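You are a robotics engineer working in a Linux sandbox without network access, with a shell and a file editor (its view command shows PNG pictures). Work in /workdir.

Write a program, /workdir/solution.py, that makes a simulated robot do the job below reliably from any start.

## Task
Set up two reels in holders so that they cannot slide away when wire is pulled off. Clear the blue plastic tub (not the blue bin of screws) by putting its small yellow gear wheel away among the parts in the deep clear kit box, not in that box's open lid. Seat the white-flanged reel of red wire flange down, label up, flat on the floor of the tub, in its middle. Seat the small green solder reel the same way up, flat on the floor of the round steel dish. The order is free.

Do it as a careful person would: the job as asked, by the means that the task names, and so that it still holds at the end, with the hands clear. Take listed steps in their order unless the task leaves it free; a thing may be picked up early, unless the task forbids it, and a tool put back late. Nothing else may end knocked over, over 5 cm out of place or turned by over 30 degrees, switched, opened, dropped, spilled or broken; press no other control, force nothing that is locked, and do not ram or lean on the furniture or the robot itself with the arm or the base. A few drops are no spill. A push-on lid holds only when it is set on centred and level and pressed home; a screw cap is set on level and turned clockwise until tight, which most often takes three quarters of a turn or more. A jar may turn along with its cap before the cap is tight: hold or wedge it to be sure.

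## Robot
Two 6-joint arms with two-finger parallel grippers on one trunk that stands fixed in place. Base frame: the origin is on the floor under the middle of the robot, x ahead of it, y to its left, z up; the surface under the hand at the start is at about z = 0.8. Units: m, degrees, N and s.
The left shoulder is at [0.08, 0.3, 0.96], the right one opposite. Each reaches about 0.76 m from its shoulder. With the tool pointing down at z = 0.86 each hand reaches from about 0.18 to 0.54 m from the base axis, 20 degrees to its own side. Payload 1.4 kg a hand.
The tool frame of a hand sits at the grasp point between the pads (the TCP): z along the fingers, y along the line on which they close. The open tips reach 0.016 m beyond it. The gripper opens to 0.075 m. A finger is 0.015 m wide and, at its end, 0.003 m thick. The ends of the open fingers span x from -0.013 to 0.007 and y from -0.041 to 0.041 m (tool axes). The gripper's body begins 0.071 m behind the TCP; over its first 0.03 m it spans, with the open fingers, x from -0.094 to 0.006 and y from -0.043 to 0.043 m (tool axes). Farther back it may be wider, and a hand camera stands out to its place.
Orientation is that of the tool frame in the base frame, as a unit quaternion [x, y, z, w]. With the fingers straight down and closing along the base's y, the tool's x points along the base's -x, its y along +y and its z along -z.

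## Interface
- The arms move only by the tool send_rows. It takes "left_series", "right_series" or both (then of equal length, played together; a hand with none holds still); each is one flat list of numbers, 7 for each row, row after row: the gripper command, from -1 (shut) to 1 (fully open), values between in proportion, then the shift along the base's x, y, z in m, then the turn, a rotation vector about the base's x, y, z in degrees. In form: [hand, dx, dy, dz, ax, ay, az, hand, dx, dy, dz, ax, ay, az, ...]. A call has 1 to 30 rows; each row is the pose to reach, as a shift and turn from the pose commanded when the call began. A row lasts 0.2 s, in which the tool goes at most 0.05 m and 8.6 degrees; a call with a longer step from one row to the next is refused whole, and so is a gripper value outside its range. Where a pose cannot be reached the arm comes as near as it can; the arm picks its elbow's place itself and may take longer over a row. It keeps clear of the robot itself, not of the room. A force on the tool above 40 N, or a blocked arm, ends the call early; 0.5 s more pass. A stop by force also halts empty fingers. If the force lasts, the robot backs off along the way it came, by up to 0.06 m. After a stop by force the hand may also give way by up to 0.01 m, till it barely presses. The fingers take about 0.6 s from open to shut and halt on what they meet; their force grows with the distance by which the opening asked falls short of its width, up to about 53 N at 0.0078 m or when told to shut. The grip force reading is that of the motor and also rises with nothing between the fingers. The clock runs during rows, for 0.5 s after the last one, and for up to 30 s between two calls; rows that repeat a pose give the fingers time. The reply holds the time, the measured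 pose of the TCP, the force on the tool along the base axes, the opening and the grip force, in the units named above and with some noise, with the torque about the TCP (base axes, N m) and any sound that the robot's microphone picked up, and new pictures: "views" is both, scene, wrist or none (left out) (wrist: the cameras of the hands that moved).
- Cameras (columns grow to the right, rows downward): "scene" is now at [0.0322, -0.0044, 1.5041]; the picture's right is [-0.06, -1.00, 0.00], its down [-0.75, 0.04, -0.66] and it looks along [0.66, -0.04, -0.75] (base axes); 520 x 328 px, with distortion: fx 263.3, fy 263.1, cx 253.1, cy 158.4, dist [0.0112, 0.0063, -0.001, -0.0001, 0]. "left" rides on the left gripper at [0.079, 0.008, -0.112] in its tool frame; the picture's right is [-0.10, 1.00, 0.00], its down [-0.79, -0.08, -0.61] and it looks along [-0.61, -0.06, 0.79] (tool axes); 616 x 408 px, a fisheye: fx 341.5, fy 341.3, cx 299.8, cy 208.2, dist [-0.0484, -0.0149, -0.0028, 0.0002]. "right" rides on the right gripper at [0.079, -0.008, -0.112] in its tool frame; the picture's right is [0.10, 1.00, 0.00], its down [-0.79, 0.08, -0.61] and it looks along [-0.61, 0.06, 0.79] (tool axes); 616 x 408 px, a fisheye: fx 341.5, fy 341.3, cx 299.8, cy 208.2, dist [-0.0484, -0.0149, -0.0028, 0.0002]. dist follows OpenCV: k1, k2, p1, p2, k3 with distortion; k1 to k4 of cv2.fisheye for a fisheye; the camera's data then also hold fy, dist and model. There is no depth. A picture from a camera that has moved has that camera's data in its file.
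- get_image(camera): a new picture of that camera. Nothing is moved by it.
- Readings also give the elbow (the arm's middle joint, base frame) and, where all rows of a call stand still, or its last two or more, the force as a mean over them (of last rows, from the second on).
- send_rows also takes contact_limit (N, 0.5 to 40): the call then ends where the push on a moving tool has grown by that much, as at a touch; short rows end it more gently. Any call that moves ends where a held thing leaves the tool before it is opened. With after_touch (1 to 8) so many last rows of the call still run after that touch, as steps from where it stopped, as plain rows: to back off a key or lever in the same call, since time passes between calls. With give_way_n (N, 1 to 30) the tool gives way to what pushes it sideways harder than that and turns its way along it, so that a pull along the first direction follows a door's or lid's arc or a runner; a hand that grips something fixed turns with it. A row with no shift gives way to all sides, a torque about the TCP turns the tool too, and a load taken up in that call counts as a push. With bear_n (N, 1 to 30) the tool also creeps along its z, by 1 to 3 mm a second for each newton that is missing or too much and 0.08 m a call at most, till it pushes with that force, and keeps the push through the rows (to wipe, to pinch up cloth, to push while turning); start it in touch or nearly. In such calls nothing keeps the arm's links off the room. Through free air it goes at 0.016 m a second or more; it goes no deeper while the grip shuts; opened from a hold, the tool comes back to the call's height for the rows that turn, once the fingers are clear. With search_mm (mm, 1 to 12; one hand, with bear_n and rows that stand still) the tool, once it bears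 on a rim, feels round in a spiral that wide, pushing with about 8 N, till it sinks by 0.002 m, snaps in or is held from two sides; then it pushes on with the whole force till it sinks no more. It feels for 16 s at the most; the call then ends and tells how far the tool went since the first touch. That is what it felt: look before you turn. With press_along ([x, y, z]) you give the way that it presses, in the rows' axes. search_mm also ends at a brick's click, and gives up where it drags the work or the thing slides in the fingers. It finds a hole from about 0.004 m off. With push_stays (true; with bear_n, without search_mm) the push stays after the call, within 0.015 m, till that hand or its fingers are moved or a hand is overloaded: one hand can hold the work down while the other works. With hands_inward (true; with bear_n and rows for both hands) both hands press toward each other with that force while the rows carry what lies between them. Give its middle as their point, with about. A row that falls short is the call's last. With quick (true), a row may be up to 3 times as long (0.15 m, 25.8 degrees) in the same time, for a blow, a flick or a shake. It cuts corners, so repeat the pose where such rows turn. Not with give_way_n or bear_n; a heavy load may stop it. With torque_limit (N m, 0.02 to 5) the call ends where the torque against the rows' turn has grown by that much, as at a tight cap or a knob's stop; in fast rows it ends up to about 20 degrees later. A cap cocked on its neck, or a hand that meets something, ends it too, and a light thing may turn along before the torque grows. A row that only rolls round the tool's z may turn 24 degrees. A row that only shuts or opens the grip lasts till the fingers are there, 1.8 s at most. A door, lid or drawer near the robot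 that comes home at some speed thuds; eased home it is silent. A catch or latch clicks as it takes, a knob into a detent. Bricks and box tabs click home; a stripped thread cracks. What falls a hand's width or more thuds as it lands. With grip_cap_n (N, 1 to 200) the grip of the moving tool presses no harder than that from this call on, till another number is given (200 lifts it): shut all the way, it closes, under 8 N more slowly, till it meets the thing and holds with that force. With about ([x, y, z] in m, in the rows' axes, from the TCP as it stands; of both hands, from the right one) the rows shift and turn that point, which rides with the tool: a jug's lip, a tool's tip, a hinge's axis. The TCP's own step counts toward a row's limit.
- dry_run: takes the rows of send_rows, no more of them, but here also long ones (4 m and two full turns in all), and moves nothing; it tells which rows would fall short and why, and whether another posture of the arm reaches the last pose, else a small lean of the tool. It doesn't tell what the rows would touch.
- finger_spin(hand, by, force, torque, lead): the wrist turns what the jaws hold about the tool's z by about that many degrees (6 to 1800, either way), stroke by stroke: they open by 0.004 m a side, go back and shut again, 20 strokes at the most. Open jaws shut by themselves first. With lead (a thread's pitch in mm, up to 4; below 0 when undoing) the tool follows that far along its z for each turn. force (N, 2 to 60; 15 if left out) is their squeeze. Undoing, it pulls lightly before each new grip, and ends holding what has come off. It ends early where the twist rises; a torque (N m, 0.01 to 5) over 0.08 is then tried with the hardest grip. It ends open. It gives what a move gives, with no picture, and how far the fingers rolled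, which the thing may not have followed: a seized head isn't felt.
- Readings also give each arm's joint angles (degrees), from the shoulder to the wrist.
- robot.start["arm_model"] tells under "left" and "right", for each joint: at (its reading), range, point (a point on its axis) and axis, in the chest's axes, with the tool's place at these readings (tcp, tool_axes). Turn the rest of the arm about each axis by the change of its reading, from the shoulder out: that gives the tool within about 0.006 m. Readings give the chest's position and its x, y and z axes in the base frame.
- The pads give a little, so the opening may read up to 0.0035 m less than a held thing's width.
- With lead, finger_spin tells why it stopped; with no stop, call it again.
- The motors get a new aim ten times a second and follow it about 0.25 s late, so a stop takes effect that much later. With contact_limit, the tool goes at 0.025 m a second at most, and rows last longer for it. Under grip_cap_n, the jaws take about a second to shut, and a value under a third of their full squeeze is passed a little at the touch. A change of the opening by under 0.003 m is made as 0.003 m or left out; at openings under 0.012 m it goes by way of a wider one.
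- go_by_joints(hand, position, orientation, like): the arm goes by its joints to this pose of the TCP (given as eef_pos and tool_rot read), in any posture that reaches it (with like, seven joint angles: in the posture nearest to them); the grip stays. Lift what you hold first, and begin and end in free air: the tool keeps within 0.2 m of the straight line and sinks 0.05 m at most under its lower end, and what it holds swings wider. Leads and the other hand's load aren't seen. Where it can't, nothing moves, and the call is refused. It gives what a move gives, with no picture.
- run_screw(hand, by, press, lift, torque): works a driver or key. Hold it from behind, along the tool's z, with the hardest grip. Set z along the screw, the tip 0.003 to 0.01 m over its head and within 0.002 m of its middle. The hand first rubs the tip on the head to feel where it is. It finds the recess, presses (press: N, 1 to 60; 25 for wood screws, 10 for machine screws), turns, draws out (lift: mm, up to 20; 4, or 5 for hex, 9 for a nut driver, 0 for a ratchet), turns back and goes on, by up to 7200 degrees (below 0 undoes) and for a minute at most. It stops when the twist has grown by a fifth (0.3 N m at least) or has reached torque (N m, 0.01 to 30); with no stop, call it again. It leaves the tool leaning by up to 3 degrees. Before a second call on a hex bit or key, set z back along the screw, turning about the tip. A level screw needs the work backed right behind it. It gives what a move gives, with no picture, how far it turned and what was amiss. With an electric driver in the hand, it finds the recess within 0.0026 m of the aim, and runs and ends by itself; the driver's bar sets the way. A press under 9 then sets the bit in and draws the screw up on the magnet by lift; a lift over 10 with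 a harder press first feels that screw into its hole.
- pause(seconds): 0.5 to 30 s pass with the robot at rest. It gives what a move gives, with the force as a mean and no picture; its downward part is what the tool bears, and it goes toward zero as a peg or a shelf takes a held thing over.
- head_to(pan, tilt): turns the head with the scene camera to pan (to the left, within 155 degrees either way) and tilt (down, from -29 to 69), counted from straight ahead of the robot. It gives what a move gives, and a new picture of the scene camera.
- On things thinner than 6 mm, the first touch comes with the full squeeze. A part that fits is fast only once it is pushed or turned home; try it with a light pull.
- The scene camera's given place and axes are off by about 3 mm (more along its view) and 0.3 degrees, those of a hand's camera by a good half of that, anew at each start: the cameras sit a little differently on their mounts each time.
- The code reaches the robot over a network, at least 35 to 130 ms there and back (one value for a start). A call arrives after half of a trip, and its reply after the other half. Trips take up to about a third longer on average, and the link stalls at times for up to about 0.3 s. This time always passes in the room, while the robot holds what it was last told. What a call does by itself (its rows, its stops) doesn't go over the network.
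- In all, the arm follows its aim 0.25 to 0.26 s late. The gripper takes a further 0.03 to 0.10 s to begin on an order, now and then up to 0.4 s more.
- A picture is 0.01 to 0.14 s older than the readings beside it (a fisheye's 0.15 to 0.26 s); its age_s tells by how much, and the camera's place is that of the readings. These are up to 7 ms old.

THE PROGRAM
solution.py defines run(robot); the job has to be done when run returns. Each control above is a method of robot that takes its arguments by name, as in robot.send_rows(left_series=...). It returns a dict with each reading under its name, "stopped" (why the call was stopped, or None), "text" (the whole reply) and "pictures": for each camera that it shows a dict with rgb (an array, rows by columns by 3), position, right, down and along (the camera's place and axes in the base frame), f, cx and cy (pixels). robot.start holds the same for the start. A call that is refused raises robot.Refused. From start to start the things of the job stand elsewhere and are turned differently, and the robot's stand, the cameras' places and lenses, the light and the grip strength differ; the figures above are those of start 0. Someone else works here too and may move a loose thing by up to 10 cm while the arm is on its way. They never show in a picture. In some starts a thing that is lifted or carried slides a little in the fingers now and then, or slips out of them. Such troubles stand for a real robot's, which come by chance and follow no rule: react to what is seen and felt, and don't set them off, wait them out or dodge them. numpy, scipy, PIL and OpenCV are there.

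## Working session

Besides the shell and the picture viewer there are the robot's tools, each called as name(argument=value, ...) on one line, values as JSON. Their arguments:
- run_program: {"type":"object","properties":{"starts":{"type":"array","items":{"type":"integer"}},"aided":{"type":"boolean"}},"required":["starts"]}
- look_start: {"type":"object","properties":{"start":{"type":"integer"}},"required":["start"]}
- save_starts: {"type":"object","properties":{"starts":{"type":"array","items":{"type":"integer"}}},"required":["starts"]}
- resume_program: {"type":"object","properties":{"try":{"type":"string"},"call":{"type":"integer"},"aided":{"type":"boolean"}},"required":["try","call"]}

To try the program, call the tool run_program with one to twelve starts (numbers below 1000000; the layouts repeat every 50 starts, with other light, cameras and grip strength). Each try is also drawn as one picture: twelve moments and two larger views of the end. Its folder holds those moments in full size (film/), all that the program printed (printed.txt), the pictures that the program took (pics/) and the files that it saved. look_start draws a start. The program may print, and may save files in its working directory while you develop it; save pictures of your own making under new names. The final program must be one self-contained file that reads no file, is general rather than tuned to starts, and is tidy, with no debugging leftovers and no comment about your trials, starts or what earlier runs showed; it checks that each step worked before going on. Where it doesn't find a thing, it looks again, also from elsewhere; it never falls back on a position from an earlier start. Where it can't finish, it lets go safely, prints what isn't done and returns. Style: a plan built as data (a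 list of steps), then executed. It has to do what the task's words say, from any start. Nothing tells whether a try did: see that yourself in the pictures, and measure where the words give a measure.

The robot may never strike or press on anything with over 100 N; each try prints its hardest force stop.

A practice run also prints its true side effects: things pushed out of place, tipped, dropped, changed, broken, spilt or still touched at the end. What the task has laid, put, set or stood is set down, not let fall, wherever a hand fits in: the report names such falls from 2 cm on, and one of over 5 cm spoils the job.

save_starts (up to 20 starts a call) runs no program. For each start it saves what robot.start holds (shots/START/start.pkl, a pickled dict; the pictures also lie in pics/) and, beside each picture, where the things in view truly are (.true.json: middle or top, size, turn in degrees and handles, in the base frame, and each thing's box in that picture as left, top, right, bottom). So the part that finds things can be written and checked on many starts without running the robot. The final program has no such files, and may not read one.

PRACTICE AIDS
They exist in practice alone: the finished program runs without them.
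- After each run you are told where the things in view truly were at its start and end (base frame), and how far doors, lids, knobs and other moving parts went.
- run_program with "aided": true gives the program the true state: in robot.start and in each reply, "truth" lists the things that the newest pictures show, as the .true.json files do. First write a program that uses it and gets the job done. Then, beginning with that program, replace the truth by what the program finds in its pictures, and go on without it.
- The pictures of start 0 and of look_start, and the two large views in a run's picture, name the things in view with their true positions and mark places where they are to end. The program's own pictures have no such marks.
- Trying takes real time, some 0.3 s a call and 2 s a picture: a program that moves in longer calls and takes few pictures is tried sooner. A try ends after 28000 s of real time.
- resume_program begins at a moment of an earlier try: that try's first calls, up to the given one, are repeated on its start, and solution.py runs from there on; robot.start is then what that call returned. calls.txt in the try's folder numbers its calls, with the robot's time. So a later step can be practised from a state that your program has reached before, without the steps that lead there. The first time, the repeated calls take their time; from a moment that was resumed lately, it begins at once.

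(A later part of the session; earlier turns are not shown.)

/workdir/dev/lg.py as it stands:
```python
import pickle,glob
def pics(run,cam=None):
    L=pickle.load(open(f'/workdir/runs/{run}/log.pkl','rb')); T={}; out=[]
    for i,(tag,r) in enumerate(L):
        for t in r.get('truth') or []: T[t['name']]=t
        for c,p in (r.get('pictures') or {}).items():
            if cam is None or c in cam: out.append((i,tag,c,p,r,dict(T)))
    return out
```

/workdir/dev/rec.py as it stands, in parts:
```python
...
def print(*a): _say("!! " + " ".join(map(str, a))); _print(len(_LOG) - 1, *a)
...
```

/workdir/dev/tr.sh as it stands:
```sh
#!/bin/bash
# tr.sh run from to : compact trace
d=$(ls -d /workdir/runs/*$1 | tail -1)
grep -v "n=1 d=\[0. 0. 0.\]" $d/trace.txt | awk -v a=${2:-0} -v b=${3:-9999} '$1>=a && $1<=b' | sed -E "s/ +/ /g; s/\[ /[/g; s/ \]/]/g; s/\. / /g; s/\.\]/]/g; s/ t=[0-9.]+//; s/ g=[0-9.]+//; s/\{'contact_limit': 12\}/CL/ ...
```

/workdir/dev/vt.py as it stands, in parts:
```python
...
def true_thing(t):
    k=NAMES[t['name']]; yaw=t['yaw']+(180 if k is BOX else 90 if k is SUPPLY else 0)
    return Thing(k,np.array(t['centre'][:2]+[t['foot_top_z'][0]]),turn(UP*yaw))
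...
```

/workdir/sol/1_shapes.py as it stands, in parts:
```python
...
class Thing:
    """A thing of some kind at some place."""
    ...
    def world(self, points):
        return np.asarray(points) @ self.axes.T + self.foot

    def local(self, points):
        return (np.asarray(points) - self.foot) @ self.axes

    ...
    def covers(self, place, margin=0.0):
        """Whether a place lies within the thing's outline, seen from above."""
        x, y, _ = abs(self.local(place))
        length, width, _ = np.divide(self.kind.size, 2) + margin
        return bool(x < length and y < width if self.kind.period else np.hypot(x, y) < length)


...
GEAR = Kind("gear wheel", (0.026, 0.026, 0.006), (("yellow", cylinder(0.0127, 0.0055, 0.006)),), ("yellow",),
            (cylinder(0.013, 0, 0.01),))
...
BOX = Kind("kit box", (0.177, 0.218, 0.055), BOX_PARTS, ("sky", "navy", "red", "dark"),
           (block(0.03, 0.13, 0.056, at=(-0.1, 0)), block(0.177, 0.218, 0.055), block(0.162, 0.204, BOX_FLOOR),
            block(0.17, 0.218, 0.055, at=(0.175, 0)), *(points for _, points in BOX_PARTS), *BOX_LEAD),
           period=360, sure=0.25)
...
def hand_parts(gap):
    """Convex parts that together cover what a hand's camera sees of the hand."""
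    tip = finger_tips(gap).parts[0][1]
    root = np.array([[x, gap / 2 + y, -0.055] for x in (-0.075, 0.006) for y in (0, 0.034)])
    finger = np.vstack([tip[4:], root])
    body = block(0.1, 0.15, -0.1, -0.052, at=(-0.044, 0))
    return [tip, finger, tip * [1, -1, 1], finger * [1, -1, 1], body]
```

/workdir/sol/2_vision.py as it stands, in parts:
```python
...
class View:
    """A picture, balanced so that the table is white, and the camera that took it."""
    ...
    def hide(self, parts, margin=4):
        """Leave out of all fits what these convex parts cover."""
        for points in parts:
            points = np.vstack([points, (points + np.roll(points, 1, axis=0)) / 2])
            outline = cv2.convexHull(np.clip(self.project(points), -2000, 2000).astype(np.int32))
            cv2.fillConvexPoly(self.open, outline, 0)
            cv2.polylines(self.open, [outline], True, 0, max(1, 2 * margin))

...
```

```bash
cd /workdir && W=170 dev/tr.sh 009_start0 4 112 | cut -c1-150
```

```text
 4 r n=12 d=[213.1 345.5 -137.1] w=[-0.1 -5.4 33.6] err=[2.3 3.1 4.7] at=[475.1 -74 885.6] F=[-6 -4.1 0.2] gap=38.0 
 6 see tub s=0.98 at=[475.9 -80 800.4] moved=[-3.7 -4.1 0.4] skew=[4 1.9 -1.1] tit=[12.4 -3 48.1]
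 6 see gear wheel s=0.91 at=[475.5 -80.1 805.4] moved=[0.4 -0.3 1.1] lean=1.3 skew=[4 1.9 -1.1] tit=[18.7 -1.5 72.1]
 6 best_grasp right cost=1.2 head=13 tilt=15 roll=-0
 6 == straddle
 7 r n=2 d=[-5.5 -7.5 -33.3] w=[3.7 -0.3 -0.5] err=[-3.8 -1 -10.5] at=[465.7 -82.4 841.9] F=[6.2 3.9 -0.8] gap=38.0 
 8 r n=1 d=[3.8 1 10.5] w=[1.2 -1.5 -0.1] err=[0.7 0.4 2.2] at=[470.2 -81 854.6] F=[7.1 4.2 1.7] gap=38.0 
 10 see tub s=0.98 at=[478.4 -81.8 801.5] moved=[2.5 -1.9 1.1] skew=[4.5 2 -1.3] tit=[-3 -2.4 18.5]
 10 see gear wheel s=0.86 at=[477.4 -82.1 806.8] moved=[-0.5 -0.1 0.3] lean=1.9 skew=[4.5 2 -1.3] tit=[4.4 -2.2 42]
 11 r n=1 d=[1.3 -2.3 -0.7] w=[0.3 0.6 -0.1] err=[-0.7 -0.6 0.6] at=[470.8 -84 854.4] F=[-2.3 -0.9 -2.3] gap=38.0 
 13 see tub s=0.98 at=[478.6 -82 801.1] moved=[0.2 -0.1 -0.4] skew=[4.7 2 -1.3] tit=[-3.2 0.2 18.9]
 13 see gear wheel s=0.87 at=[477.5 -82.2 806.6] moved=[-0.1 -0 0.2] lean=1.7 skew=[4.7 2 -1.3] tit=[4.1 0.2 42.3]
 14 r n=3 d=[0.7 0.4 -25.9] w=[-0.1 0 0.2] err=[4.2 2.1 12] at=[475.8 -81.5 840.6] F=[-0.7 -0.6 2.2] gap=38.0 CL 
 16 see tub s=0.97 at=[478.8 -81.4 800.8] moved=[0.1 0.5 -0.3] skew=[4.7 2.1 -1.3] tit=[-1.7 -0.6 4.4]
 16 see gear wheel s=0.84 at=[478 -81.6 805.8] moved=[0.3 0.1 -0.6] lean=2.1 skew=[4.7 2.1 -1.3] tit=[5.8 -0.6 28.3]
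 17 r n=2 d=[-3.7 -1.5 -12.9] w=[-0.4 1.2 -0.1] err=[-0.1 -0.4 -0] at=[472 -83.4 827.7] F=[1.3 0 2.9] gap=38.0 CL 
 19 see tub s=0.99 at=[478.4 -81 802.3] moved=[-0.4 0.4 1.5] skew=[4.6 2.9 -1.3] tit=[-9.3 0.9 -8.7]
 19 see gear wheel s=0.89 at=[478.1 -81.4 805.4] moved=[0.5 -0.3 -1.9] lean=2.6 skew=[4.6 2.9 -1.3] tit=[-2.6 0.5 17.4]
 20 r n=10 d=[0 0 0] w=[0 0 0] err=[0.3 0.5 -5.2] at=[472.2 -82.9 822.4] F=[0.5 0.3 4.3] gap=38.0 BEAR 
 20 == pick
 21 r n=3 d=[0 0 0] w=[0 0 0] err=[1 -0.5 0] at=[473.2 -83.4 822.4] F=[0.2 0.1 4.9] gap=23.8 
 22 r n=1 d=[0 0 11] w=[0 0 0] err=[-1 -0.2 -10.3] at=[472.2 -83.6 823.1] F=[-6 -2.8 -1.2] gap=23.8 
 23 r n=1 d=[1 0.2 10.3] w=[0.2 -0.3 -0.1] err=[-5.5 -2.7 -9] at=[467.7 -86.1 824.4] F=[-1.5 -0.4 -2.4] gap=23.8 
 24 r n=1 d=[5.5 2.7 9] w=[0.7 -1.3 0] err=[-1 0.5 -1.3] at=[472.2 -82.9 832.1] F=[2.5 1.6 -2] gap=23.8 
 26 held s=0.95 top=[0.8 -0.7 9.6] up=[-5.2 -0.1 -57.1] foot=[474.6 -82.9 816.6] lean=9.0
 26 == carry
 26 best_release right cost=3.5 head=9 tilt=45 roll=0
 27 r n=2 d=[0 0 32] w=[0 0 0] err=[0.8 0.1 -1.1] at=[472.9 -82.8 862.9] F=[-2.4 -1.8 -3.5] gap=23.8 
 28 r n=9 d=[181 -11.2 35.4] w=[5.6 -30.1 -4] err=[1.1 3.3 13.1] at=[655 -90.7 911.4] F=[1.6 2.5 0.1] gap=23.8 
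 30 held s=0.93 top=[1.3 -0.3 8.5] up=[-5.5 -0.6 -57] foot=[664 -89.7 899.7] lean=40.2
 30 !! gear wheel in the kit box, try 1: the kit box doesn't show in the right hand's camera
 30 == put_back
 31 r n=9 d=[-181.9 7.6 -48.7] w=[-6.3 30.5 3.7] err=[3.9 -2.2 -10.2] at=[477.1 -85.6 852.2] F=[6.3 1.9 0.1] gap=23.8 
 32 r n=1 d=[-3.9 2.2 10.2] w=[0.6 -0 -0.1] err=[-2 -0.3 0.5] at=[471.2 -83.7 862.9] F=[7.6 4.3 0.1] gap=23.8 
 33 r n=1 d=[2 0.3 -0.5] w=[0 0.1 -0.2] err=[-0.3 -0.1 4] at=[472.9 -83.5 866.4] F=[-3.9 -2.1 -1.4] gap=23.8 
 34 r n=4 d=[0.3 0.1 -34] w=[-0 0.2 0.1] err=[2.5 1.5 7.8] at=[475.7 -81.9 840.2] F=[0.2 0.1 1.3] gap=23.8 CL 
 35 r n=19 d=[0 0 0] w=[0 0 0] err=[0.4 0.4 -17.4] at=[476.1 -81.5 822.8] F=[1.4 1.6 6.1] gap=23.8 BEAR 
 35 == let_go
 36 r n=3 d=[0 0 0] w=[0 0 0] err=[0.5 0.4 0.1] at=[476.6 -81.1 822.9] F=[-0.2 -0.9 4.6] gap=38.0 
 37 r n=2 d=[0 0 38] w=[0 0 0] err=[-7.1 -3.2 -24.4] at=[469.5 -84.3 836.5] F=[1.4 1.9 -3.5] gap=38.0 
 38 r n=2 d=[7.1 3.2 24.4] w=[1.1 -2.2 -0.1] err=[2.4 1.2 3.1] at=[479 -79.9 864] F=[4.1 1.7 -0.4] gap=38.0 
 39 r n=12 d=[-219 -340.3 156] w=[-0.5 6.1 -32.7] err=[0.2 -0.4 7.6] at=[260.2 -420.6 1027.6] F=[-0.4 1.9 -2.3] gap=38.0 
 40 SURVEY power supply [560.9 -410.3 800] 0.84; kit box [711.7 -80.4 800] 0.63; tub [479.2 -74.1 802.3] 0.91; dish [497 149 800] 0.81; wire reel [425
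 40 == approach
 40 best_grasp left cost=2.8 head=-8 tilt=34 roll=11
 40 best_grasp right cost=1.3 head=16 tilt=20 roll=3
 41 r n=12 d=[214.6 340.4 -142.9] w=[0.3 -9.6 32.8] err=[-1.9 -0.1 4.2] at=[472.9 -80.3 888.9] F=[-5.1 -2.9 -0.1] gap=38.0 
 43 see tub s=0.99 at=[476.8 -79 801.1] moved=[-2.4 -4.9 -1.3] skew=[4.4 1.7 -1.3] tit=[15.3 -1.2 49.8]
 43 see gear wheel s=0.87 at=[480.9 -84.3 806.5] moved=[1.1 -1.3 -0.6] lean=1.4 skew=[4.4 1.7 -1.3] tit=[21.5 -8 73.5]
 43 best_grasp right cost=1.3 head=12 tilt=20 roll=0
 43 == straddle
 44 r n=2 d=[0.7 -5.7 -35.6] w=[-2 1.1 -0.3] err=[4.6 2.9 3.7] at=[478.3 -83 857.1] F=[0 0.3 1.3] gap=38.0 
 45 r n=1 d=[-4.6 -2.9 -3.7] w=[-0.3 0.4 -0.3] err=[-0.7 0.4 -4.1] at=[473 -85.5 849.3] F=[5.9 2.1 0.8] gap=38.0 
 47 see tub s=0.98 at=[479.5 -80.4 800.1] moved=[2.7 -1.4 -1] skew=[5.4 2.3 -1.6] tit=[-2.6 4.7 14.4]
 47 see gear wheel s=0.82 at=[483.1 -85.6 805.6] moved=[-0.5 0.2 0.1] lean=2.2 skew=[5.4 2.3 -1.6] tit=[3.1 -0.4 38.4]
 48 r n=3 d=[2.5 -0.9 -21.3] w=[1.4 -0.4 -0.2] err=[-0.6 -0.5 3.7] at=[475.3 -87.7 831.3] F=[-2.1 -0.5 2.2] gap=38.0 CL 
 50 see tub s=0.97 at=[480.3 -80.5 800.6] moved=[0.8 -0.1 0.5] skew=[6.3 2 -2] tit=[-8 5.9 -2.9]
 50 see gear wheel s=0.89 at=[484.8 -86.4 805.4] moved=[0.9 -0.7 -0.8] lean=2.7 skew=[6.3 2 -2] tit=[-2.2 0 22]
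 51 r n=1 d=[2.3 -0.1 -3.9] w=[1.1 0.9 -0] err=[-3.3 -0.9 -3.1] at=[474.3 -88.8 824.2] F=[-5.1 -2.3 0.1] gap=38.0 CL 
 53 see tub s=0.98 at=[479.9 -80.9 802.9] moved=[-0.4 -0.4 2.2] skew=[4.7 2.9 -1.3] tit=[-11.3 7 -11.4]
 53 see gear wheel s=0.91 at=[484.3 -86.3 806] moved=[-0 0.5 -1.7] lean=2.5 skew=[4.7 2.9 -1.3] tit=[-6 0.1 15]
 54 r n=7 d=[0 0 0] w=[0 0 0] err=[1.9 0.4 -0.8] at=[476.3 -88.4 823.5] F=[-4.3 -1.3 3.5] gap=38.0 BEAR 
 54 == pick
 55 r n=3 d=[0 0 0] w=[0 0 0] err=[2.6 1.4 0.3] at=[478.9 -87 823.8] F=[-4 -0.6 3.6] gap=23.8 
 56 r n=1 d=[0 0 11] w=[0 0 0] err=[-1.2 -0.8 -10.3] at=[477.7 -87.8 824.5] F=[-2.2 -1.2 0.4] gap=23.8 
 57 r n=1 d=[1.2 0.8 10.3] w=[0.1 -0.3 0.1] err=[-4.6 -2.5 -7.7] at=[474.3 -89.5 827.1] F=[0.3 0.9 -2.4] gap=23.8 
 58 r n=1 d=[4.6 2.5 7.7] w=[0.6 -1.3 0.1] err=[-2.5 -1.2 -4.5] at=[476.4 -88.2 830.3] F=[0.3 -0.8 -2.7] gap=23.8 
 59 r n=1 d=[2.5 1.2 4.5] w=[0.3 -0.9 -0] err=[3.5 1.6 3.9] at=[482.4 -85.4 838.7] F=[2.4 1.1 -1.4] gap=23.8 
 61 held s=0.94 top=[-0.8 -0.6 9.8] up=[-11 -0.4 -56.2] foot=[487.4 -84.3 823.8] lean=9.6
 61 == carry
 61 best_release right cost=3.5 head=9 tilt=45 roll=-0
 62 r n=2 d=[0 0 26] w=[0 0 0] err=[-0.1 0.1 -2.4] at=[482.3 -85.2 862.2] F=[-0.2 0.3 -2.8] gap=23.8 
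 63 r n=8 d=[169.5 -8.5 34.4] w=[2.6 -24.7 -3.6] err=[0.4 3.3 11.1] at=[652.2 -90.4 907.7] F=[-3 -0.8 0.2] gap=23.8 
 65 held s=0.94 top=[-0.8 -0.4 9.3] up=[-11.3 -0.9 -56.2] foot=[662.7 -89 896.8] lean=34.3
 65 !! gear wheel in the kit box, try 2: the kit box doesn't show in the right hand's camera
 65 == put_back
 66 r n=9 d=[-173.3 3.4 -43.8] w=[-3.5 25.9 3.2] err=[3.7 -5.4 -6.9] at=[482.6 -92.4 856.9] F=[-0.2 -0.7 -1] gap=23.8 
 67 r n=1 d=[-3.7 5.4 6.9] w=[0.9 0.3 0.1] err=[-2 -0.9 -2.7] at=[476.9 -87.9 861.1] F=[4.3 0.6 -1.6] gap=23.8 
 68 r n=1 d=[2 0.9 2.7] w=[0.3 -0.6 0] err=[-1.7 0.1 -0.7] at=[477.2 -86.9 863.1] F=[-2.3 -1.2 -2.2] gap=23.8 
 69 r n=3 d=[1.7 -0.1 -29.3] w=[0 -0.3 -0] err=[4.2 2.2 16.2] at=[483.1 -84.8 850] F=[0.7 -0.4 2.5] gap=23.8 CL 
 70 r n=24 d=[0 0 0] w=[0 0 0] err=[2.9 0.8 -26.2] at=[486 -84 823.8] F=[0.1 -0.3 4.8] gap=23.8 BEAR 
 70 == let_go
 71 r n=3 d=[0 0 0] w=[0 0 0] err=[3.2 3 0.4] at=[489.2 -81 824.2] F=[0.6 -0.2 5.4] gap=38.0 
 72 r n=2 d=[0 0 38] w=[0 0 0] err=[-13.4 -6 -26.9] at=[475.8 -87 835.3] F=[3.6 1.7 -2.9] gap=38.0 
 73 r n=2 d=[13.4 6 26.9] w=[1.6 -3.3 0] err=[3.2 0.3 3.5] at=[492.4 -80.7 865.7] F=[-1.3 0 -2.6] gap=38.0 
 74 r n=12 d=[-232.4 -339.5 154.3] w=[-2.2 13.6 -31.8] err=[1 0.7 6.2] at=[261 -419.5 1026.2] F=[-0.9 1 -1.7] gap=38.0 
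 75 SURVEY power supply [560.9 -410.9 800] 0.84; kit box [710.6 -79.8 800] 0.64; tub [481 -73 802.9] 0.89; dish [497 149 800] 0.81; wire reel [425.6 -
 75 == approach
 75 best_grasp left cost=3.3 head=-6 tilt=38 roll=13
 75 best_grasp right cost=1.7 head=21 tilt=31 roll=5
 76 r n=12 d=[222.5 335.3 -141.3] w=[2 -19.9 36.5] err=[-2.3 0.3 4.6] at=[481.2 -83.9 889.5] F=[-4.2 -2.1 0.2] gap=38.0 
 78 see tub s=0.98 at=[479.2 -79 803] moved=[-1.9 -6 0.2] skew=[4.7 1.6 -1.5] tit=[27.1 2.6 43]
 78 see gear wheel s=0.82 at=[494.4 -87.2 806.8] moved=[3 -0.6 -3] lean=0.9 skew=[4.7 1.6 -1.5] tit=[30 -11.1 71.2]
 78 best_drag right cost=0.9 head=56 tilt=15 roll=0
 79 r n=8 d=[9.8 -8.4 -5.9] w=[-12.5 11.8 39.4] err=[2.3 1.2 1.3] at=[493.3 -91 885] F=[-6.2 -2.1 -2] gap=0.0 
 81 see tub s=0.86 at=[481.6 -81.6 802.6] moved=[2.5 -2.6 -0.4] skew=[3.2 3.8 -1] tit=[9.4 14.1 45.8]
 81 see gear wheel s=0.87 at=[495.9 -90.7 807.1] moved=[-1 -0.9 0.7] lean=0.9 skew=[3.2 3.8 -1] tit=[15 -3.2 70.4]
 81 best_drag right cost=0.6 head=16 tilt=15 roll=0
 82 r n=7 d=[-3.3 -1.3 -1] w=[0.1 -2 -40.8] err=[0.5 -2.4 -9.4] at=[490.5 -94.7 874.7] F=[5.6 1 0.2] gap=0.0 
 84 see tub s=0.97 at=[480 -78.1 802.7] moved=[-1.6 3.4 0.1] skew=[4.2 2.6 -1.3] tit=[14.6 19.2 33.2]
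 84 see gear wheel s=0.87 at=[493.8 -86.8 807.5] moved=[-0.5 0.5 0.3] lean=1.6 skew=[4.2 2.6 -1.3] tit=[10.7 7.4 60.4]
 84 best_drag right cost=0.5 head=6 tilt=15 roll=-0
 84 == drag
 85 r n=3 d=[0 0 0] w=[0 0 0] err=[-0.1 0.1 0] at=[490.4 -94.6 874.7] F=[5.7 1 0.3] gap=0.0 
 86 r n=2 d=[-3.5 8.9 -10.7] w=[0.6 0.3 -10.1] err=[1.8 1.9 5.4] at=[488.7 -83.8 869.4] F=[2.9 0.5 0.6] gap=0.0 
 87 r n=1 d=[-1.8 -1.9 -5.4] w=[-0.2 0.5 -0.1] err=[0.4 0.8 3.6] at=[487.3 -84.9 867.6] F=[3 0.5 0.8] gap=0.0 
 88 r n=3 d=[-0.4 -0.8 -25.6] w=[0.1 0.2 0.2] err=[-0.4 -0.6 4.6] at=[486.5 -86.3 846.6] F=[-0.7 -0.7 1.3] gap=0.0 CL 
 89 r n=15 d=[0 0 0] w=[0 0 0] err=[1.8 1.4 -17] at=[488.3 -84.9 829.6] F=[0.1 -0.7 6.1] gap=0.0 BEAR 
 90 r n=5 d=[-17.1 10.8 -4] w=[0 0 0] err=[15 -7.4 3] at=[486.2 -81.5 828.6] F=[4.4 0 7.1] gap=0.0 
 91 r n=3 d=[0 0 48.4] w=[0 0 0] err=[-19.7 1.8 -24.5] at=[466.5 -79.7 852.5] F=[-0.9 0.1 -2.2] gap=0.0 
 92 r n=2 d=[19.7 -1.8 24.5] w=[0.2 -4.5 -0.9] err=[-2.3 4.3 -0.2] at=[483.9 -77.2 876.8] F=[5.1 2.2 -1.5] gap=0.0 
 94 see tub s=0.97 at=[481.3 -78.3 802.1] moved=[1.3 -0.2 -0.6] skew=[4.3 1.2 -1.3] tit=[15.4 -0.2 35.5]
 94 see gear wheel s=0.85 at=[496.5 -85.6 806.2] moved=[15.1 -7.3 -0.8] lean=1.1 skew=[4.3 1.2 -1.3] tit=[10.4 -8.6 64.9]
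 94 best_drag right cost=0.7 head=46 tilt=15 roll=0
 95 r n=7 d=[8.3 -12.6 6.4] w=[-1.3 4.4 40.9] err=[3.3 0.7 12] at=[495.6 -89.3 895.1] F=[-4.8 -1.6 -0.8] gap=0.0 
 97 see tub s=0.95 at=[480.9 -81.3 803.2] moved=[-0.4 -3 1.1] skew=[3.1 3.5 -0.9] tit=[18.5 14.9 53.3]
 97 see gear wheel s=0.90 at=[495.7 -88.3 808] moved=[-0.4 0.3 0.7] lean=0.5 skew=[3.1 3.5 -0.9] tit=[19.5 -1.1 78.7]
 97 best_drag right cost=0.7 head=46 tilt=15 roll=0
 97 == drag
 98 r n=3 d=[0 0 0] w=[0 0 0] err=[0 0 0] at=[495.6 -89.4 895.1] F=[-4.7 -0.9 0] gap=0.0 
 99 r n=2 d=[-5.7 -0.8 -30.6] w=[-0.5 -1.2 0.3] err=[-0.9 -2.5 -10.2] at=[489 -92.7 854.3] F=[8.6 3.1 0.4] gap=0.0 
100 r n=1 d=[0.9 2.5 10.2] w=[0.3 -1.6 0] err=[1.3 -0.7 1.3] at=[491.2 -90.9 865.8] F=[6.7 3 0.1] gap=0.0 
101 r n=1 d=[-1.3 0.7 -1.3] w=[0.2 0.5 -0] err=[-0.5 -0.8 -1.5] at=[489.4 -91 863] F=[-1.7 -1.6 -0.8] gap=0.0 
102 r n=3 d=[0.5 0.8 -20.5] w=[0.1 0.2 -0.2] err=[2.1 1.1 11.7] at=[492 -89.1 854.2] F=[-3.4 -1.9 1] gap=0.0 CL 
103 r n=1 d=[-2.1 -1.1 0] w=[-0.3 1.1 -0.2] err=[-1.2 0.5 -2.7] at=[488.7 -89.7 851.5] F=[-9.6 -4.5 -1.4] gap=0.0 
104 r n=18 d=[0 0 0] w=[0 0 0] err=[3.2 1.5 -20.6] at=[491.9 -88.2 830.9] F=[1 -0.7 4.1] gap=0.0 BEAR 
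105 r n=5 d=[-18.4 8.7 -4] w=[0 0 0] err=[15.1 -4.6 3.3] at=[488.6 -84.1 830.2] F=[5.4 1 5.4] gap=0.0 
106 r n=3 d=[0 0 47.3] w=[0 0 0] err=[-19.5 0.8 -25.6] at=[469.1 -83.3 851.9] F=[-1.1 -1.2 -3.3] gap=0.0 
107 r n=2 d=[19.5 -0.8 25.6] w=[1 -4.7 -0.6] err=[-2.9 5 2.2] at=[485.7 -79.1 879.7] F=[-3.1 -1.2 -2.8] gap=0.0 
109 see tub s=0.93 at=[479.8 -81.3 803.5] moved=[-1.1 0.1 0.3] skew=[3.2 3.6 -0.9] tit=[18 4 37]
109 see gear wheel s=0.89 at=[493.9 -85.3 807.5] moved=[14.1 -4.1 -0.7] lean=0.7 skew=[3.2 3.6 -0.9] tit=[19.1 -8.2 64.2]
109 best_drag right cost=0.6 head=6 tilt=15 roll=0
110 r n=7 d=[1.8 -6.9 4.2] w=[0.3 3 -38.9] err=[2.9 0.1 8] at=[490.8 -85.9 892.5] F=[-2.9 -1.4 -1.2] gap=0.0 
112 see tub s=0.98 at=[481 -76.9 802.1] moved=[1.3 4.4 -1.4] skew=[3.8 1.3 -1.2] tit=[25.3 11.1 48.9]
112 see gear wheel s=0.88 at=[494.3 -81.6 806.8] moved=[-0.8 -0.6 0.7] lean=0.9 skew=[3.8 1.3 -1.2] tit=[21.2 5.4 77]
112 !! gear wheel in the kit box, try 3: the gear wheel doesn't stay where it can be taken
```

```bash
cd /workdir && python3 dev/v.py 009_start0 2 1.4 30 65 && cp tmp/m.png tmp/a.png && python3 dev/v.py 009_start9 2 1.4 34 85 && python3 -c "
import cv2,numpy as np
cv2.imwrite('tmp/m.png',np.vstack([cv2.imread('tmp/a.png'),cv2.imread('tmp/m.png')]))"; W=170 dev/tr.sh 009_start0 200 250 | grep -v "see \|best_" | cut -c1-140 | head -50
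```

```text
202 r n=2 d=[-0.8 -0.2 -11.4] w=[0.2 1.4 0.2] err=[-1.4 0 -0.9] at=[486.7 -83.1 826.8] F=[-2.9 -0.6 1] gap=38.0 CL 
205 r n=9 d=[0 0 0] w=[0 0 0] err=[2.2 0.7 -3.6] at=[488.9 -82.4 823.2] F=[0.5 1.8 4] gap=38.0 BEAR 
205 == pick
206 r n=3 d=[0 0 0] w=[0 0 0] err=[0.7 -0.6 -0.1] at=[489.6 -83 823.1] F=[-1.5 0.1 4.2] gap=23.8 
207 r n=1 d=[0 0 11] w=[0 0 0] err=[-0.8 0.4 -10] at=[488.8 -82.6 824.1] F=[-2 0.2 -0.3] gap=23.8 
208 r n=1 d=[0.8 -0.4 10] w=[0.1 -0 0] err=[-4.3 -1.6 -7.3] at=[485.3 -84.6 826.8] F=[-1.6 -0.7 -2] gap=23.8 
209 r n=1 d=[4.3 1.6 7.3] w=[0.5 -1.2 0] err=[-2.4 -0.8 -5] at=[487.2 -83.8 829.1] F=[-1.3 -1.1 -1.6] gap=23.8 
210 r n=1 d=[2.4 0.8 5] w=[0.3 -0.8 0] err=[0 0 0.3] at=[489.6 -83 834.4] F=[0.3 0.1 -2.1] gap=23.8 
212 held s=0.96 top=[1.1 -0.3 10.7] up=[-9.6 0.6 -56.5] foot=[493.4 -82.9 818] lean=10.7
212 == carry
213 r n=2 d=[0 0 35] w=[0 0 0] err=[3.1 0.9 -0.2] at=[492.7 -81.9 869.1] F=[-1.7 -0.5 -2.2] gap=23.8 
214 r n=8 d=[156.7 -11.4 29.6] w=[3.7 -24.2 2.7] err=[-0.4 -0.5 11.5] at=[649 -93.8 910.2] F=[-7.6 -2.9 -0.3] gap=23.8 
216 held s=0.92 top=[1.8 -0.5 10] up=[-10 1.5 -56.4] foot=[658.4 -93 897.2] lean=35.8
216 !! gear wheel in the kit box, try 5: the kit box doesn't show in the right hand's camera
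216 == put_back
217 r n=8 d=[-159.4 10.8 -47.2] w=[-4 25.3 -2.4] err=[31.3 3.8 18] at=[520.9 -79.2 881.1] F=[8 1.8 4.3] gap=23.8 
218 r n=2 d=[-31.3 -3.8 -18] w=[-2.1 6.8 0.8] err=[23 6.1 15.6] at=[512.6 -76.9 878.7] F=[1.2 -2 7.3] gap=23.8 
219 r n=2 d=[-23 -6.1 -15.6] w=[-2 5.5 0.7] err=[13.8 9.1 10.6] at=[503.4 -73.9 873.7] F=[1.8 -1.8 8.9] gap=23.8 
220 r n=1 d=[-13.8 -9.1 -10.6] w=[-2 3.9 0.2] err=[6.9 8.2 8.4] at=[496.5 -74.8 871.5] F=[1.3 -1.2 11.5] gap=23.8 
221 r n=1 d=[-6.9 -8.2 -8.4] w=[-1.9 1.9 -0.2] err=[6.7 7.6 7.7] at=[496.3 -75.4 870.8] F=[3.5 1.2 15] gap=23.8 
222 r n=1 d=[-6.7 -7.6 -7.7] w=[-1.5 1.6 -0.3] err=[5.6 5.9 5.4] at=[495.2 -77.1 868.5] F=[5.1 1.9 17.2] gap=23.8 
223 r n=4 d=[-5.6 -5.9 -35.4] w=[-1.3 1.4 -0.2] err=[-3.4 12.1 31.2] at=[486.2 -70.9 864.3] F=[0.1 -2.1 8.1] gap=23.8 CL stopped in row 4 (r
224 r n=30 d=[0 0 0] w=[0 0 0] err=[-14.5 -0.7 -39] at=[471.7 -71.6 825.3] F=[0.5 -0.4 3.9] gap=23.8 BEAR 
224 == let_go
225 r n=3 d=[0 0 0] w=[0 0 0] err=[0.7 0.8 -1.5] at=[472.4 -70.8 823.8] F=[0.9 0.5 3.6] gap=38.0 
226 r n=2 d=[0 0 38] w=[0 0 0] err=[-8.2 -4.8 -21.8] at=[464.2 -75.6 840] F=[3.3 1.5 -1.1] gap=38.0 
227 r n=2 d=[8.2 4.8 21.8] w=[1.1 -2 0] err=[1.9 2.4 1.4] at=[474.3 -68.4 863.2] F=[5.3 1.7 -1.7] gap=38.0 
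228 r n=13 d=[-214.3 -351.8 156.8] w=[-0 7.4 -29.1] err=[-0.6 0.5 7.1] at=[259.4 -419.7 1027.1] F=[-1.1 3.3 -4.4] gap=38.0 
232 SURVEY power supply [560.9 -410.8 800] 0.84; tub [477.6 -58.6 801.2] 0.93; dish [497 149 800] 0.80; wire reel [426 -294.8 800] 0.88; sol
232 == search
233 r n=15 d=[379.3 340.7 -120.4] w=[29 -14.3 -47] err=[1 -0.7 6.1] at=[639.7 -79.7 912.8] F=[-8.3 -3.3 -1.1] gap=74.9 
236 r n=14 d=[-281.6 -149.6 12] w=[-29.8 16.5 82.9] err=[2.9 2.5 -6.9] at=[361 -226.8 918] F=[1 -0.7 -0.3] gap=74.9 
239 r n=11 d=[185 9 4.5] w=[10.4 -3.8 -64.5] err=[-2.1 0.3 5.4] at=[543.9 -217.5 927.9] F=[-5.8 0.5 -2.1] gap=74.9 
242 r n=11 d=[-283.9 -202.7 92.1] w=[-13.8 -1.8 29.1] err=[4.4 -2.7 -2.9] at=[264.4 -422.9 1017.1] F=[2.4 -0.8 1.7] gap=74.9 
243 l n=7 d=[96.7 -191.2 -91.7] w=[-0.6 9.6 -34.2] err=[-2.7 3.9 4.5] at=[355.1 232.8 928.3] F=[-4.2 1.3 -0.8] gap=74.9 
246 l n=10 d=[179.7 -4.7 -11.1] w=[15.9 -13.5 -53.6] err=[1 -2.4 2.4] at=[535.8 225.7 919.6] F=[-3.1 0.8 -0.1] gap=74.9 
248 !! gear wheel in the kit box, try 6: the kit box is nowhere to be seen
249 l n=14 d=[-275.8 194.1 100.4] w=[-24.1 -0.3 85.3] err=[3.1 -1.2 -6.3] at=[263.1 418.6 1013.7] F=[1.4 0.8 -0.7] gap=74.9 
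```

View /workdir/tmp/m.png

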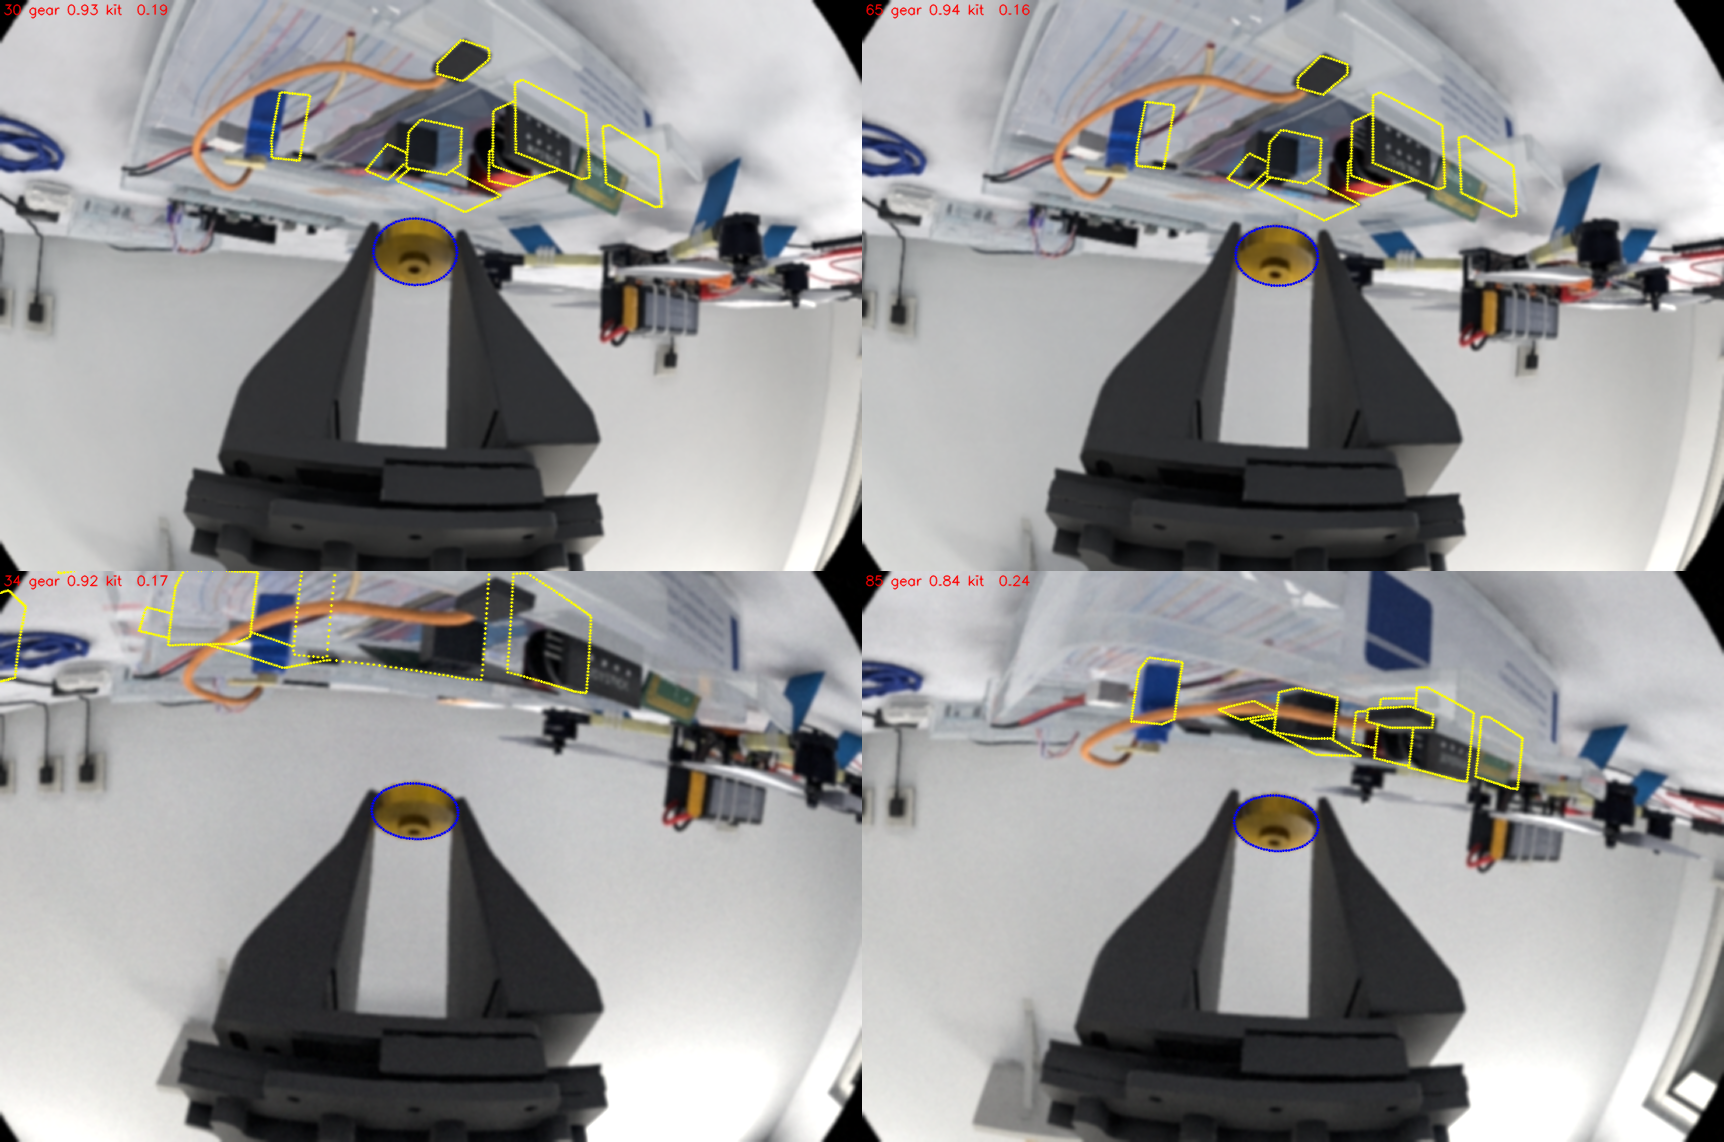

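```bash
cd /workdir && ls runs/009_start0/film; sed -n '214,224p' runs/009_start0/calls.txt; python3 dev/v.py 009_start0 2 -1.3 216 235 232 40
```

```text
00_0s.png
01_37s.png
02_58s.png
03_96s.png
04_119s.png
05_168s.png
06_211s.png
07_279s.png
08_304s.png
09_344s.png
10_385s.png
11_390s.png
214 272.0 s send_rows
215 272.9 s send_rows
216 273.0 s get_image
217 276.0 s send_rows
218 276.9 s send_rows
219 278.0 s send_rows
220 278.8 s send_rows
221 279.6 s send_rows
222 280.4 s send_rows
223 282.7 s send_rows
224 289.3 s send_rows
```

View /workdir/tmp/m.png

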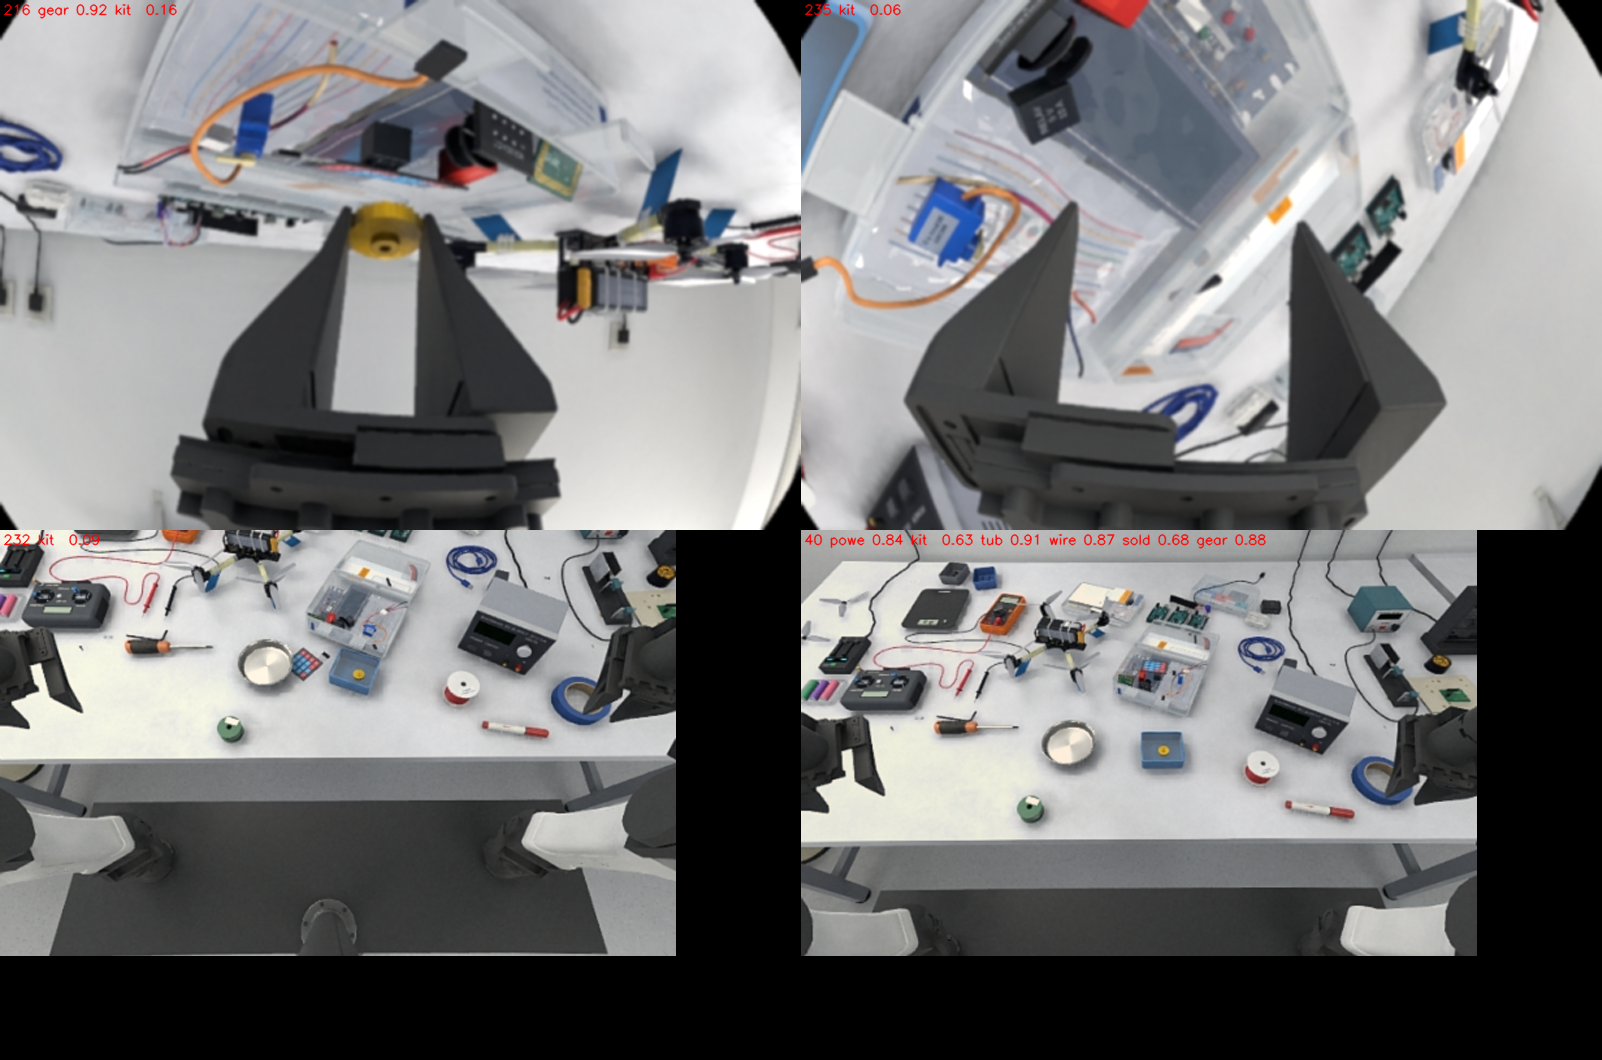

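View /workdir/runs/009_start0/film.png

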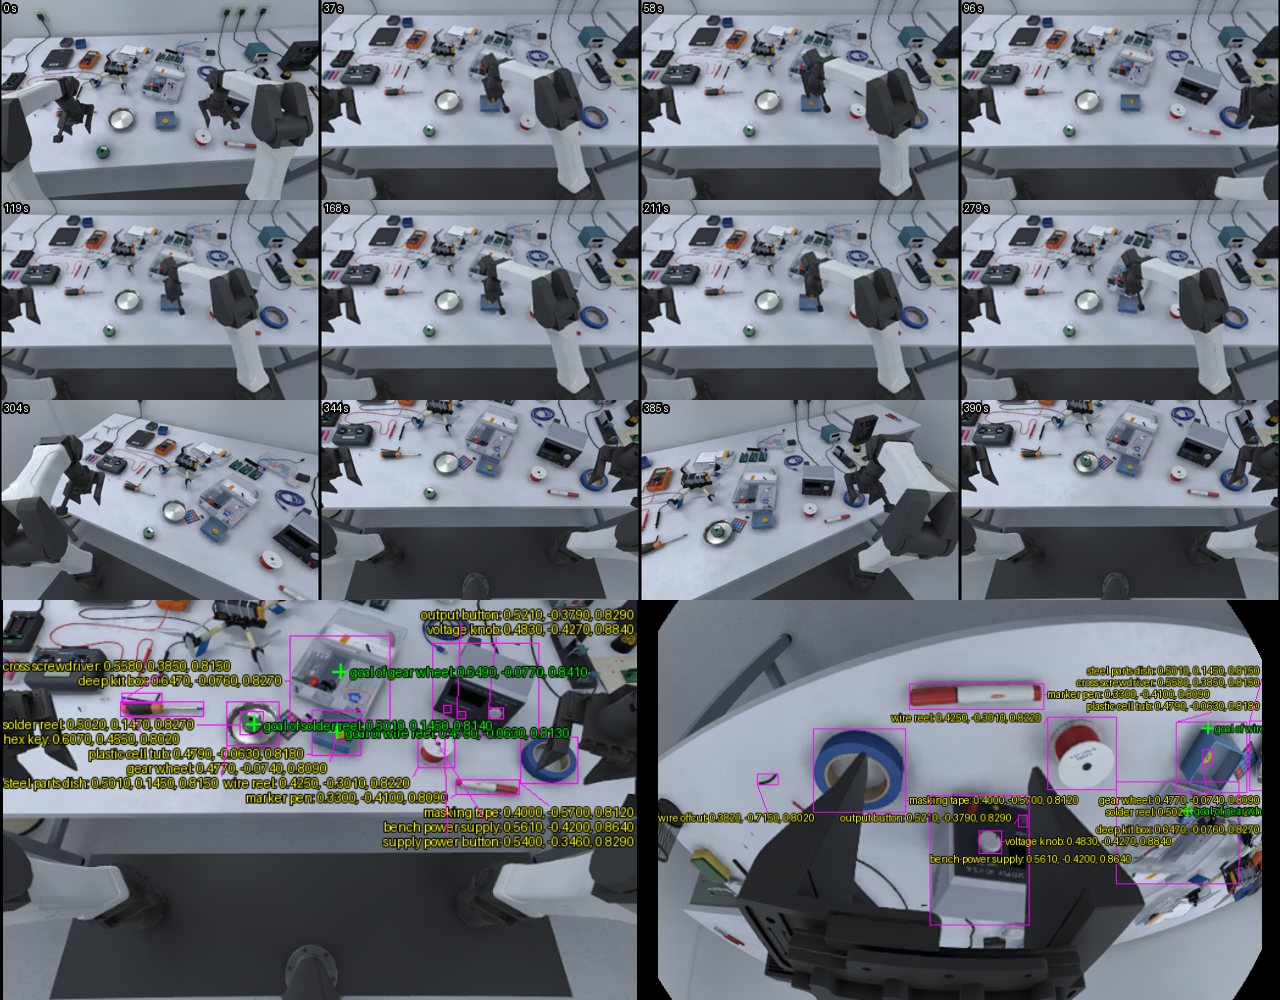

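```bash
cd /workdir && cat > dev/t_box.py <<'EOF'
exec(open('/workdir/dev/vt.py').read())
def views(runs):
  for run in runs:
    L=pickle.load(open(f'/workdir/runs/{run}/log.pkl','rb')); headtub=handtub=box=None
    for i,(name,k,rep,ex) in enumerate(L):
        def best(n):
            F=[f for f in ex.get('fits',[]) if f[0]==n]; return max(F,key=lambda f:f[5]) if F else None
        if name=='head_to' and best('tub') and best('kit box'): headtub=best('tub')[3]; box=Thing(BOX,best('kit box')[3],best('kit box')[4])
        if name=='get_image' and best('tub'): handtub=best('tub')[3]
        if name=='get_image' and best('kit box') and best('gear wheel'):
            T={t['name']:t for t in rep['truth']}; g=best('gear wheel'); g=Thing(GEAR,g[3],g[4])
            v=View(rep['pictures'][ex['side']]); v.eye,v.axes=ex['eye'],ex['axes']; v.hide([q@ex['tool'].T+ex['place'] for q in hand_parts(ex['gap'])]+[g.world(GEAR.solids[0])])
            yield run[4:]+' '+str(i),v,box,handtub-headtub,g,T,ex
if __name__=='__main__':
  for n,v,box,d,g,T,ex in views(['009_start0','009_start9']):
    if 'gear wheel' not in T or 'deep kit box' not in T: print(n,list(T)); continue
    tb=true_thing(T['deep kit box']); tr=tb.local(T['gear wheel']['centre']); m=g.world([0,0,.005])
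    print(n,'true',tr*1000,'head err',(box.local(m)-tr)*1000,'with tub',(box.local(m-d)-tr)*1000,'tilt',np.degrees(np.arccos(-ex['tool'][2,2])).round(),'cam',v.eye*1000)
  print({k:(t['centre'],t.get('size'),t['yaw']) for k,t in T.items() if tb.covers(t['centre'],.02)})
EOF
python3 dev/t_box.py; W=170 dev/tr.sh 009_start9 0 400 | grep "SURVEY\|best_release" | sed -E 's/power supply.*kit box/box/; s/; dish.*//' | head -20
```

```text
start0 30 true [-45.4 -16.   99. ] head err [  1.4 -13.7   4.5] with tub [ 0.1 -8.6  2.1] tilt 46.0 cam [ 521.  -120.1  932.6]
start0 65 true [-43.9 -14.3  96. ] head err [  0.2 -15.    4.9] with tub [-3.8 -8.7  4.4] tilt 46.0 cam [ 517.8 -119.5  929.3]
start0 165 true [-45.6 -20.5  97. ] head err [  1.4 -12.3   4.2] with tub [-2.6 -8.   3.5] tilt 46.0 cam [ 517.8 -120.6  931.3]
start0 216 true [-44.3 -21.   96. ] head err [  1.  -12.8   5.3] with tub [-2.9 -9.6  6.8] tilt 46.0 cam [ 514.8 -121.7  931.2]
start9 34 true [-26.1 -15.4 107. ] head err [-20.3 -14.4  -4.2] with tub [-10.9  -6.1  -2.2] tilt 66.0 cam [586.7 -48.8 884.8]
start9 79 true [-24.7 -15.9 108. ] head err [-19.3 -16.6  -4.8] with tub [ 0.6 -1.2 -6.2] tilt 60.0 cam [591.8 -99.3 894.9]
start9 85 true [-34.4 -26.5  89. ] head err [-21.4 -13.4  -3.8] with tub [-1.5  2.  -5.2] tilt 60.0 cam [570.1 -78.2 877.8]
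start9 204 true [-24.4 -16.9 108. ] head err [-18.8 -15.8  -1.8] with tub [-5.2 -0.5 -1.3] tilt 61.0 cam [593.3 -99.9 896. ]
start9 271 true [-23.5 -11.1 107. ] head err [-22.7 -17.2  -2.7] with tub [-12.9 -10.6   0.4] tilt 66.0 cam [588.9 -70.7 882.9]
start9 309 true [-19.7 -14.9 110. ] head err [-22.2 -17.9  -3.2] with tub [-10.9  -9.3  -3.6] tilt 66.0 cam [600.2 -98.7 885.8]
 3 SURVEY box [780.6 -30.4 800] 0.66; tub [541.7 -25.4 800] 0.92
 30 best_release right cost=7.2 head=1 tilt=65 roll=0
 44 SURVEY box [777.5 -29.9 800] 0.65; tub [531 -24.8 798] 0.91
 75 best_release right cost=9.6 head=21 tilt=60 roll=0
 79 best_release right cost=6.0 head=11 tilt=60 roll=-0
 93 SURVEY box [779.5 -29.3 797.8] 0.65; tub [525.3 -24.4 799.4] 0.89
137 SURVEY box [779.4 -29.8 797.8] 0.65; tub [479.6 -47.9 800.8] 0.92
200 best_release right cost=7.2 head=21 tilt=60 roll=-0
215 SURVEY box [780.4 -29.6 797.8] 0.65; tub [473.8 -64.9 800.4] 0.93
267 best_release right cost=5.9 head=11 tilt=65 roll=-0
281 SURVEY box [780 -29.6 797.8] 0.66; tub [474.5 -67.6 797.4] 0.92
305 best_release right cost=5.2 head=21 tilt=65 roll=-0
321 SURVEY box [779.7 -29.8 797.8] 0.65; tub [479.4 -65 797.7] 0.91
336 best_release left cost=0.1 head=-24 tilt=16 roll=1
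340 best_release left cost=0.2 head=-22 tilt=16 roll=-0
356 SURVEY box [779.7 -29.8 797.8] 0.65; tub [479.5 -64.9 797.7] 0.91Traceback (most recent call last):
  File "/workdir/dev/t_box.py", line 19, in <module>
    print({k:(t['centre'],t.get('size'),t['yaw']) for k,t in T.items() if tb.covers(t['centre'],.02)})
                                                                                    ~^^^^^^^^^^
KeyError: 'centre'
```

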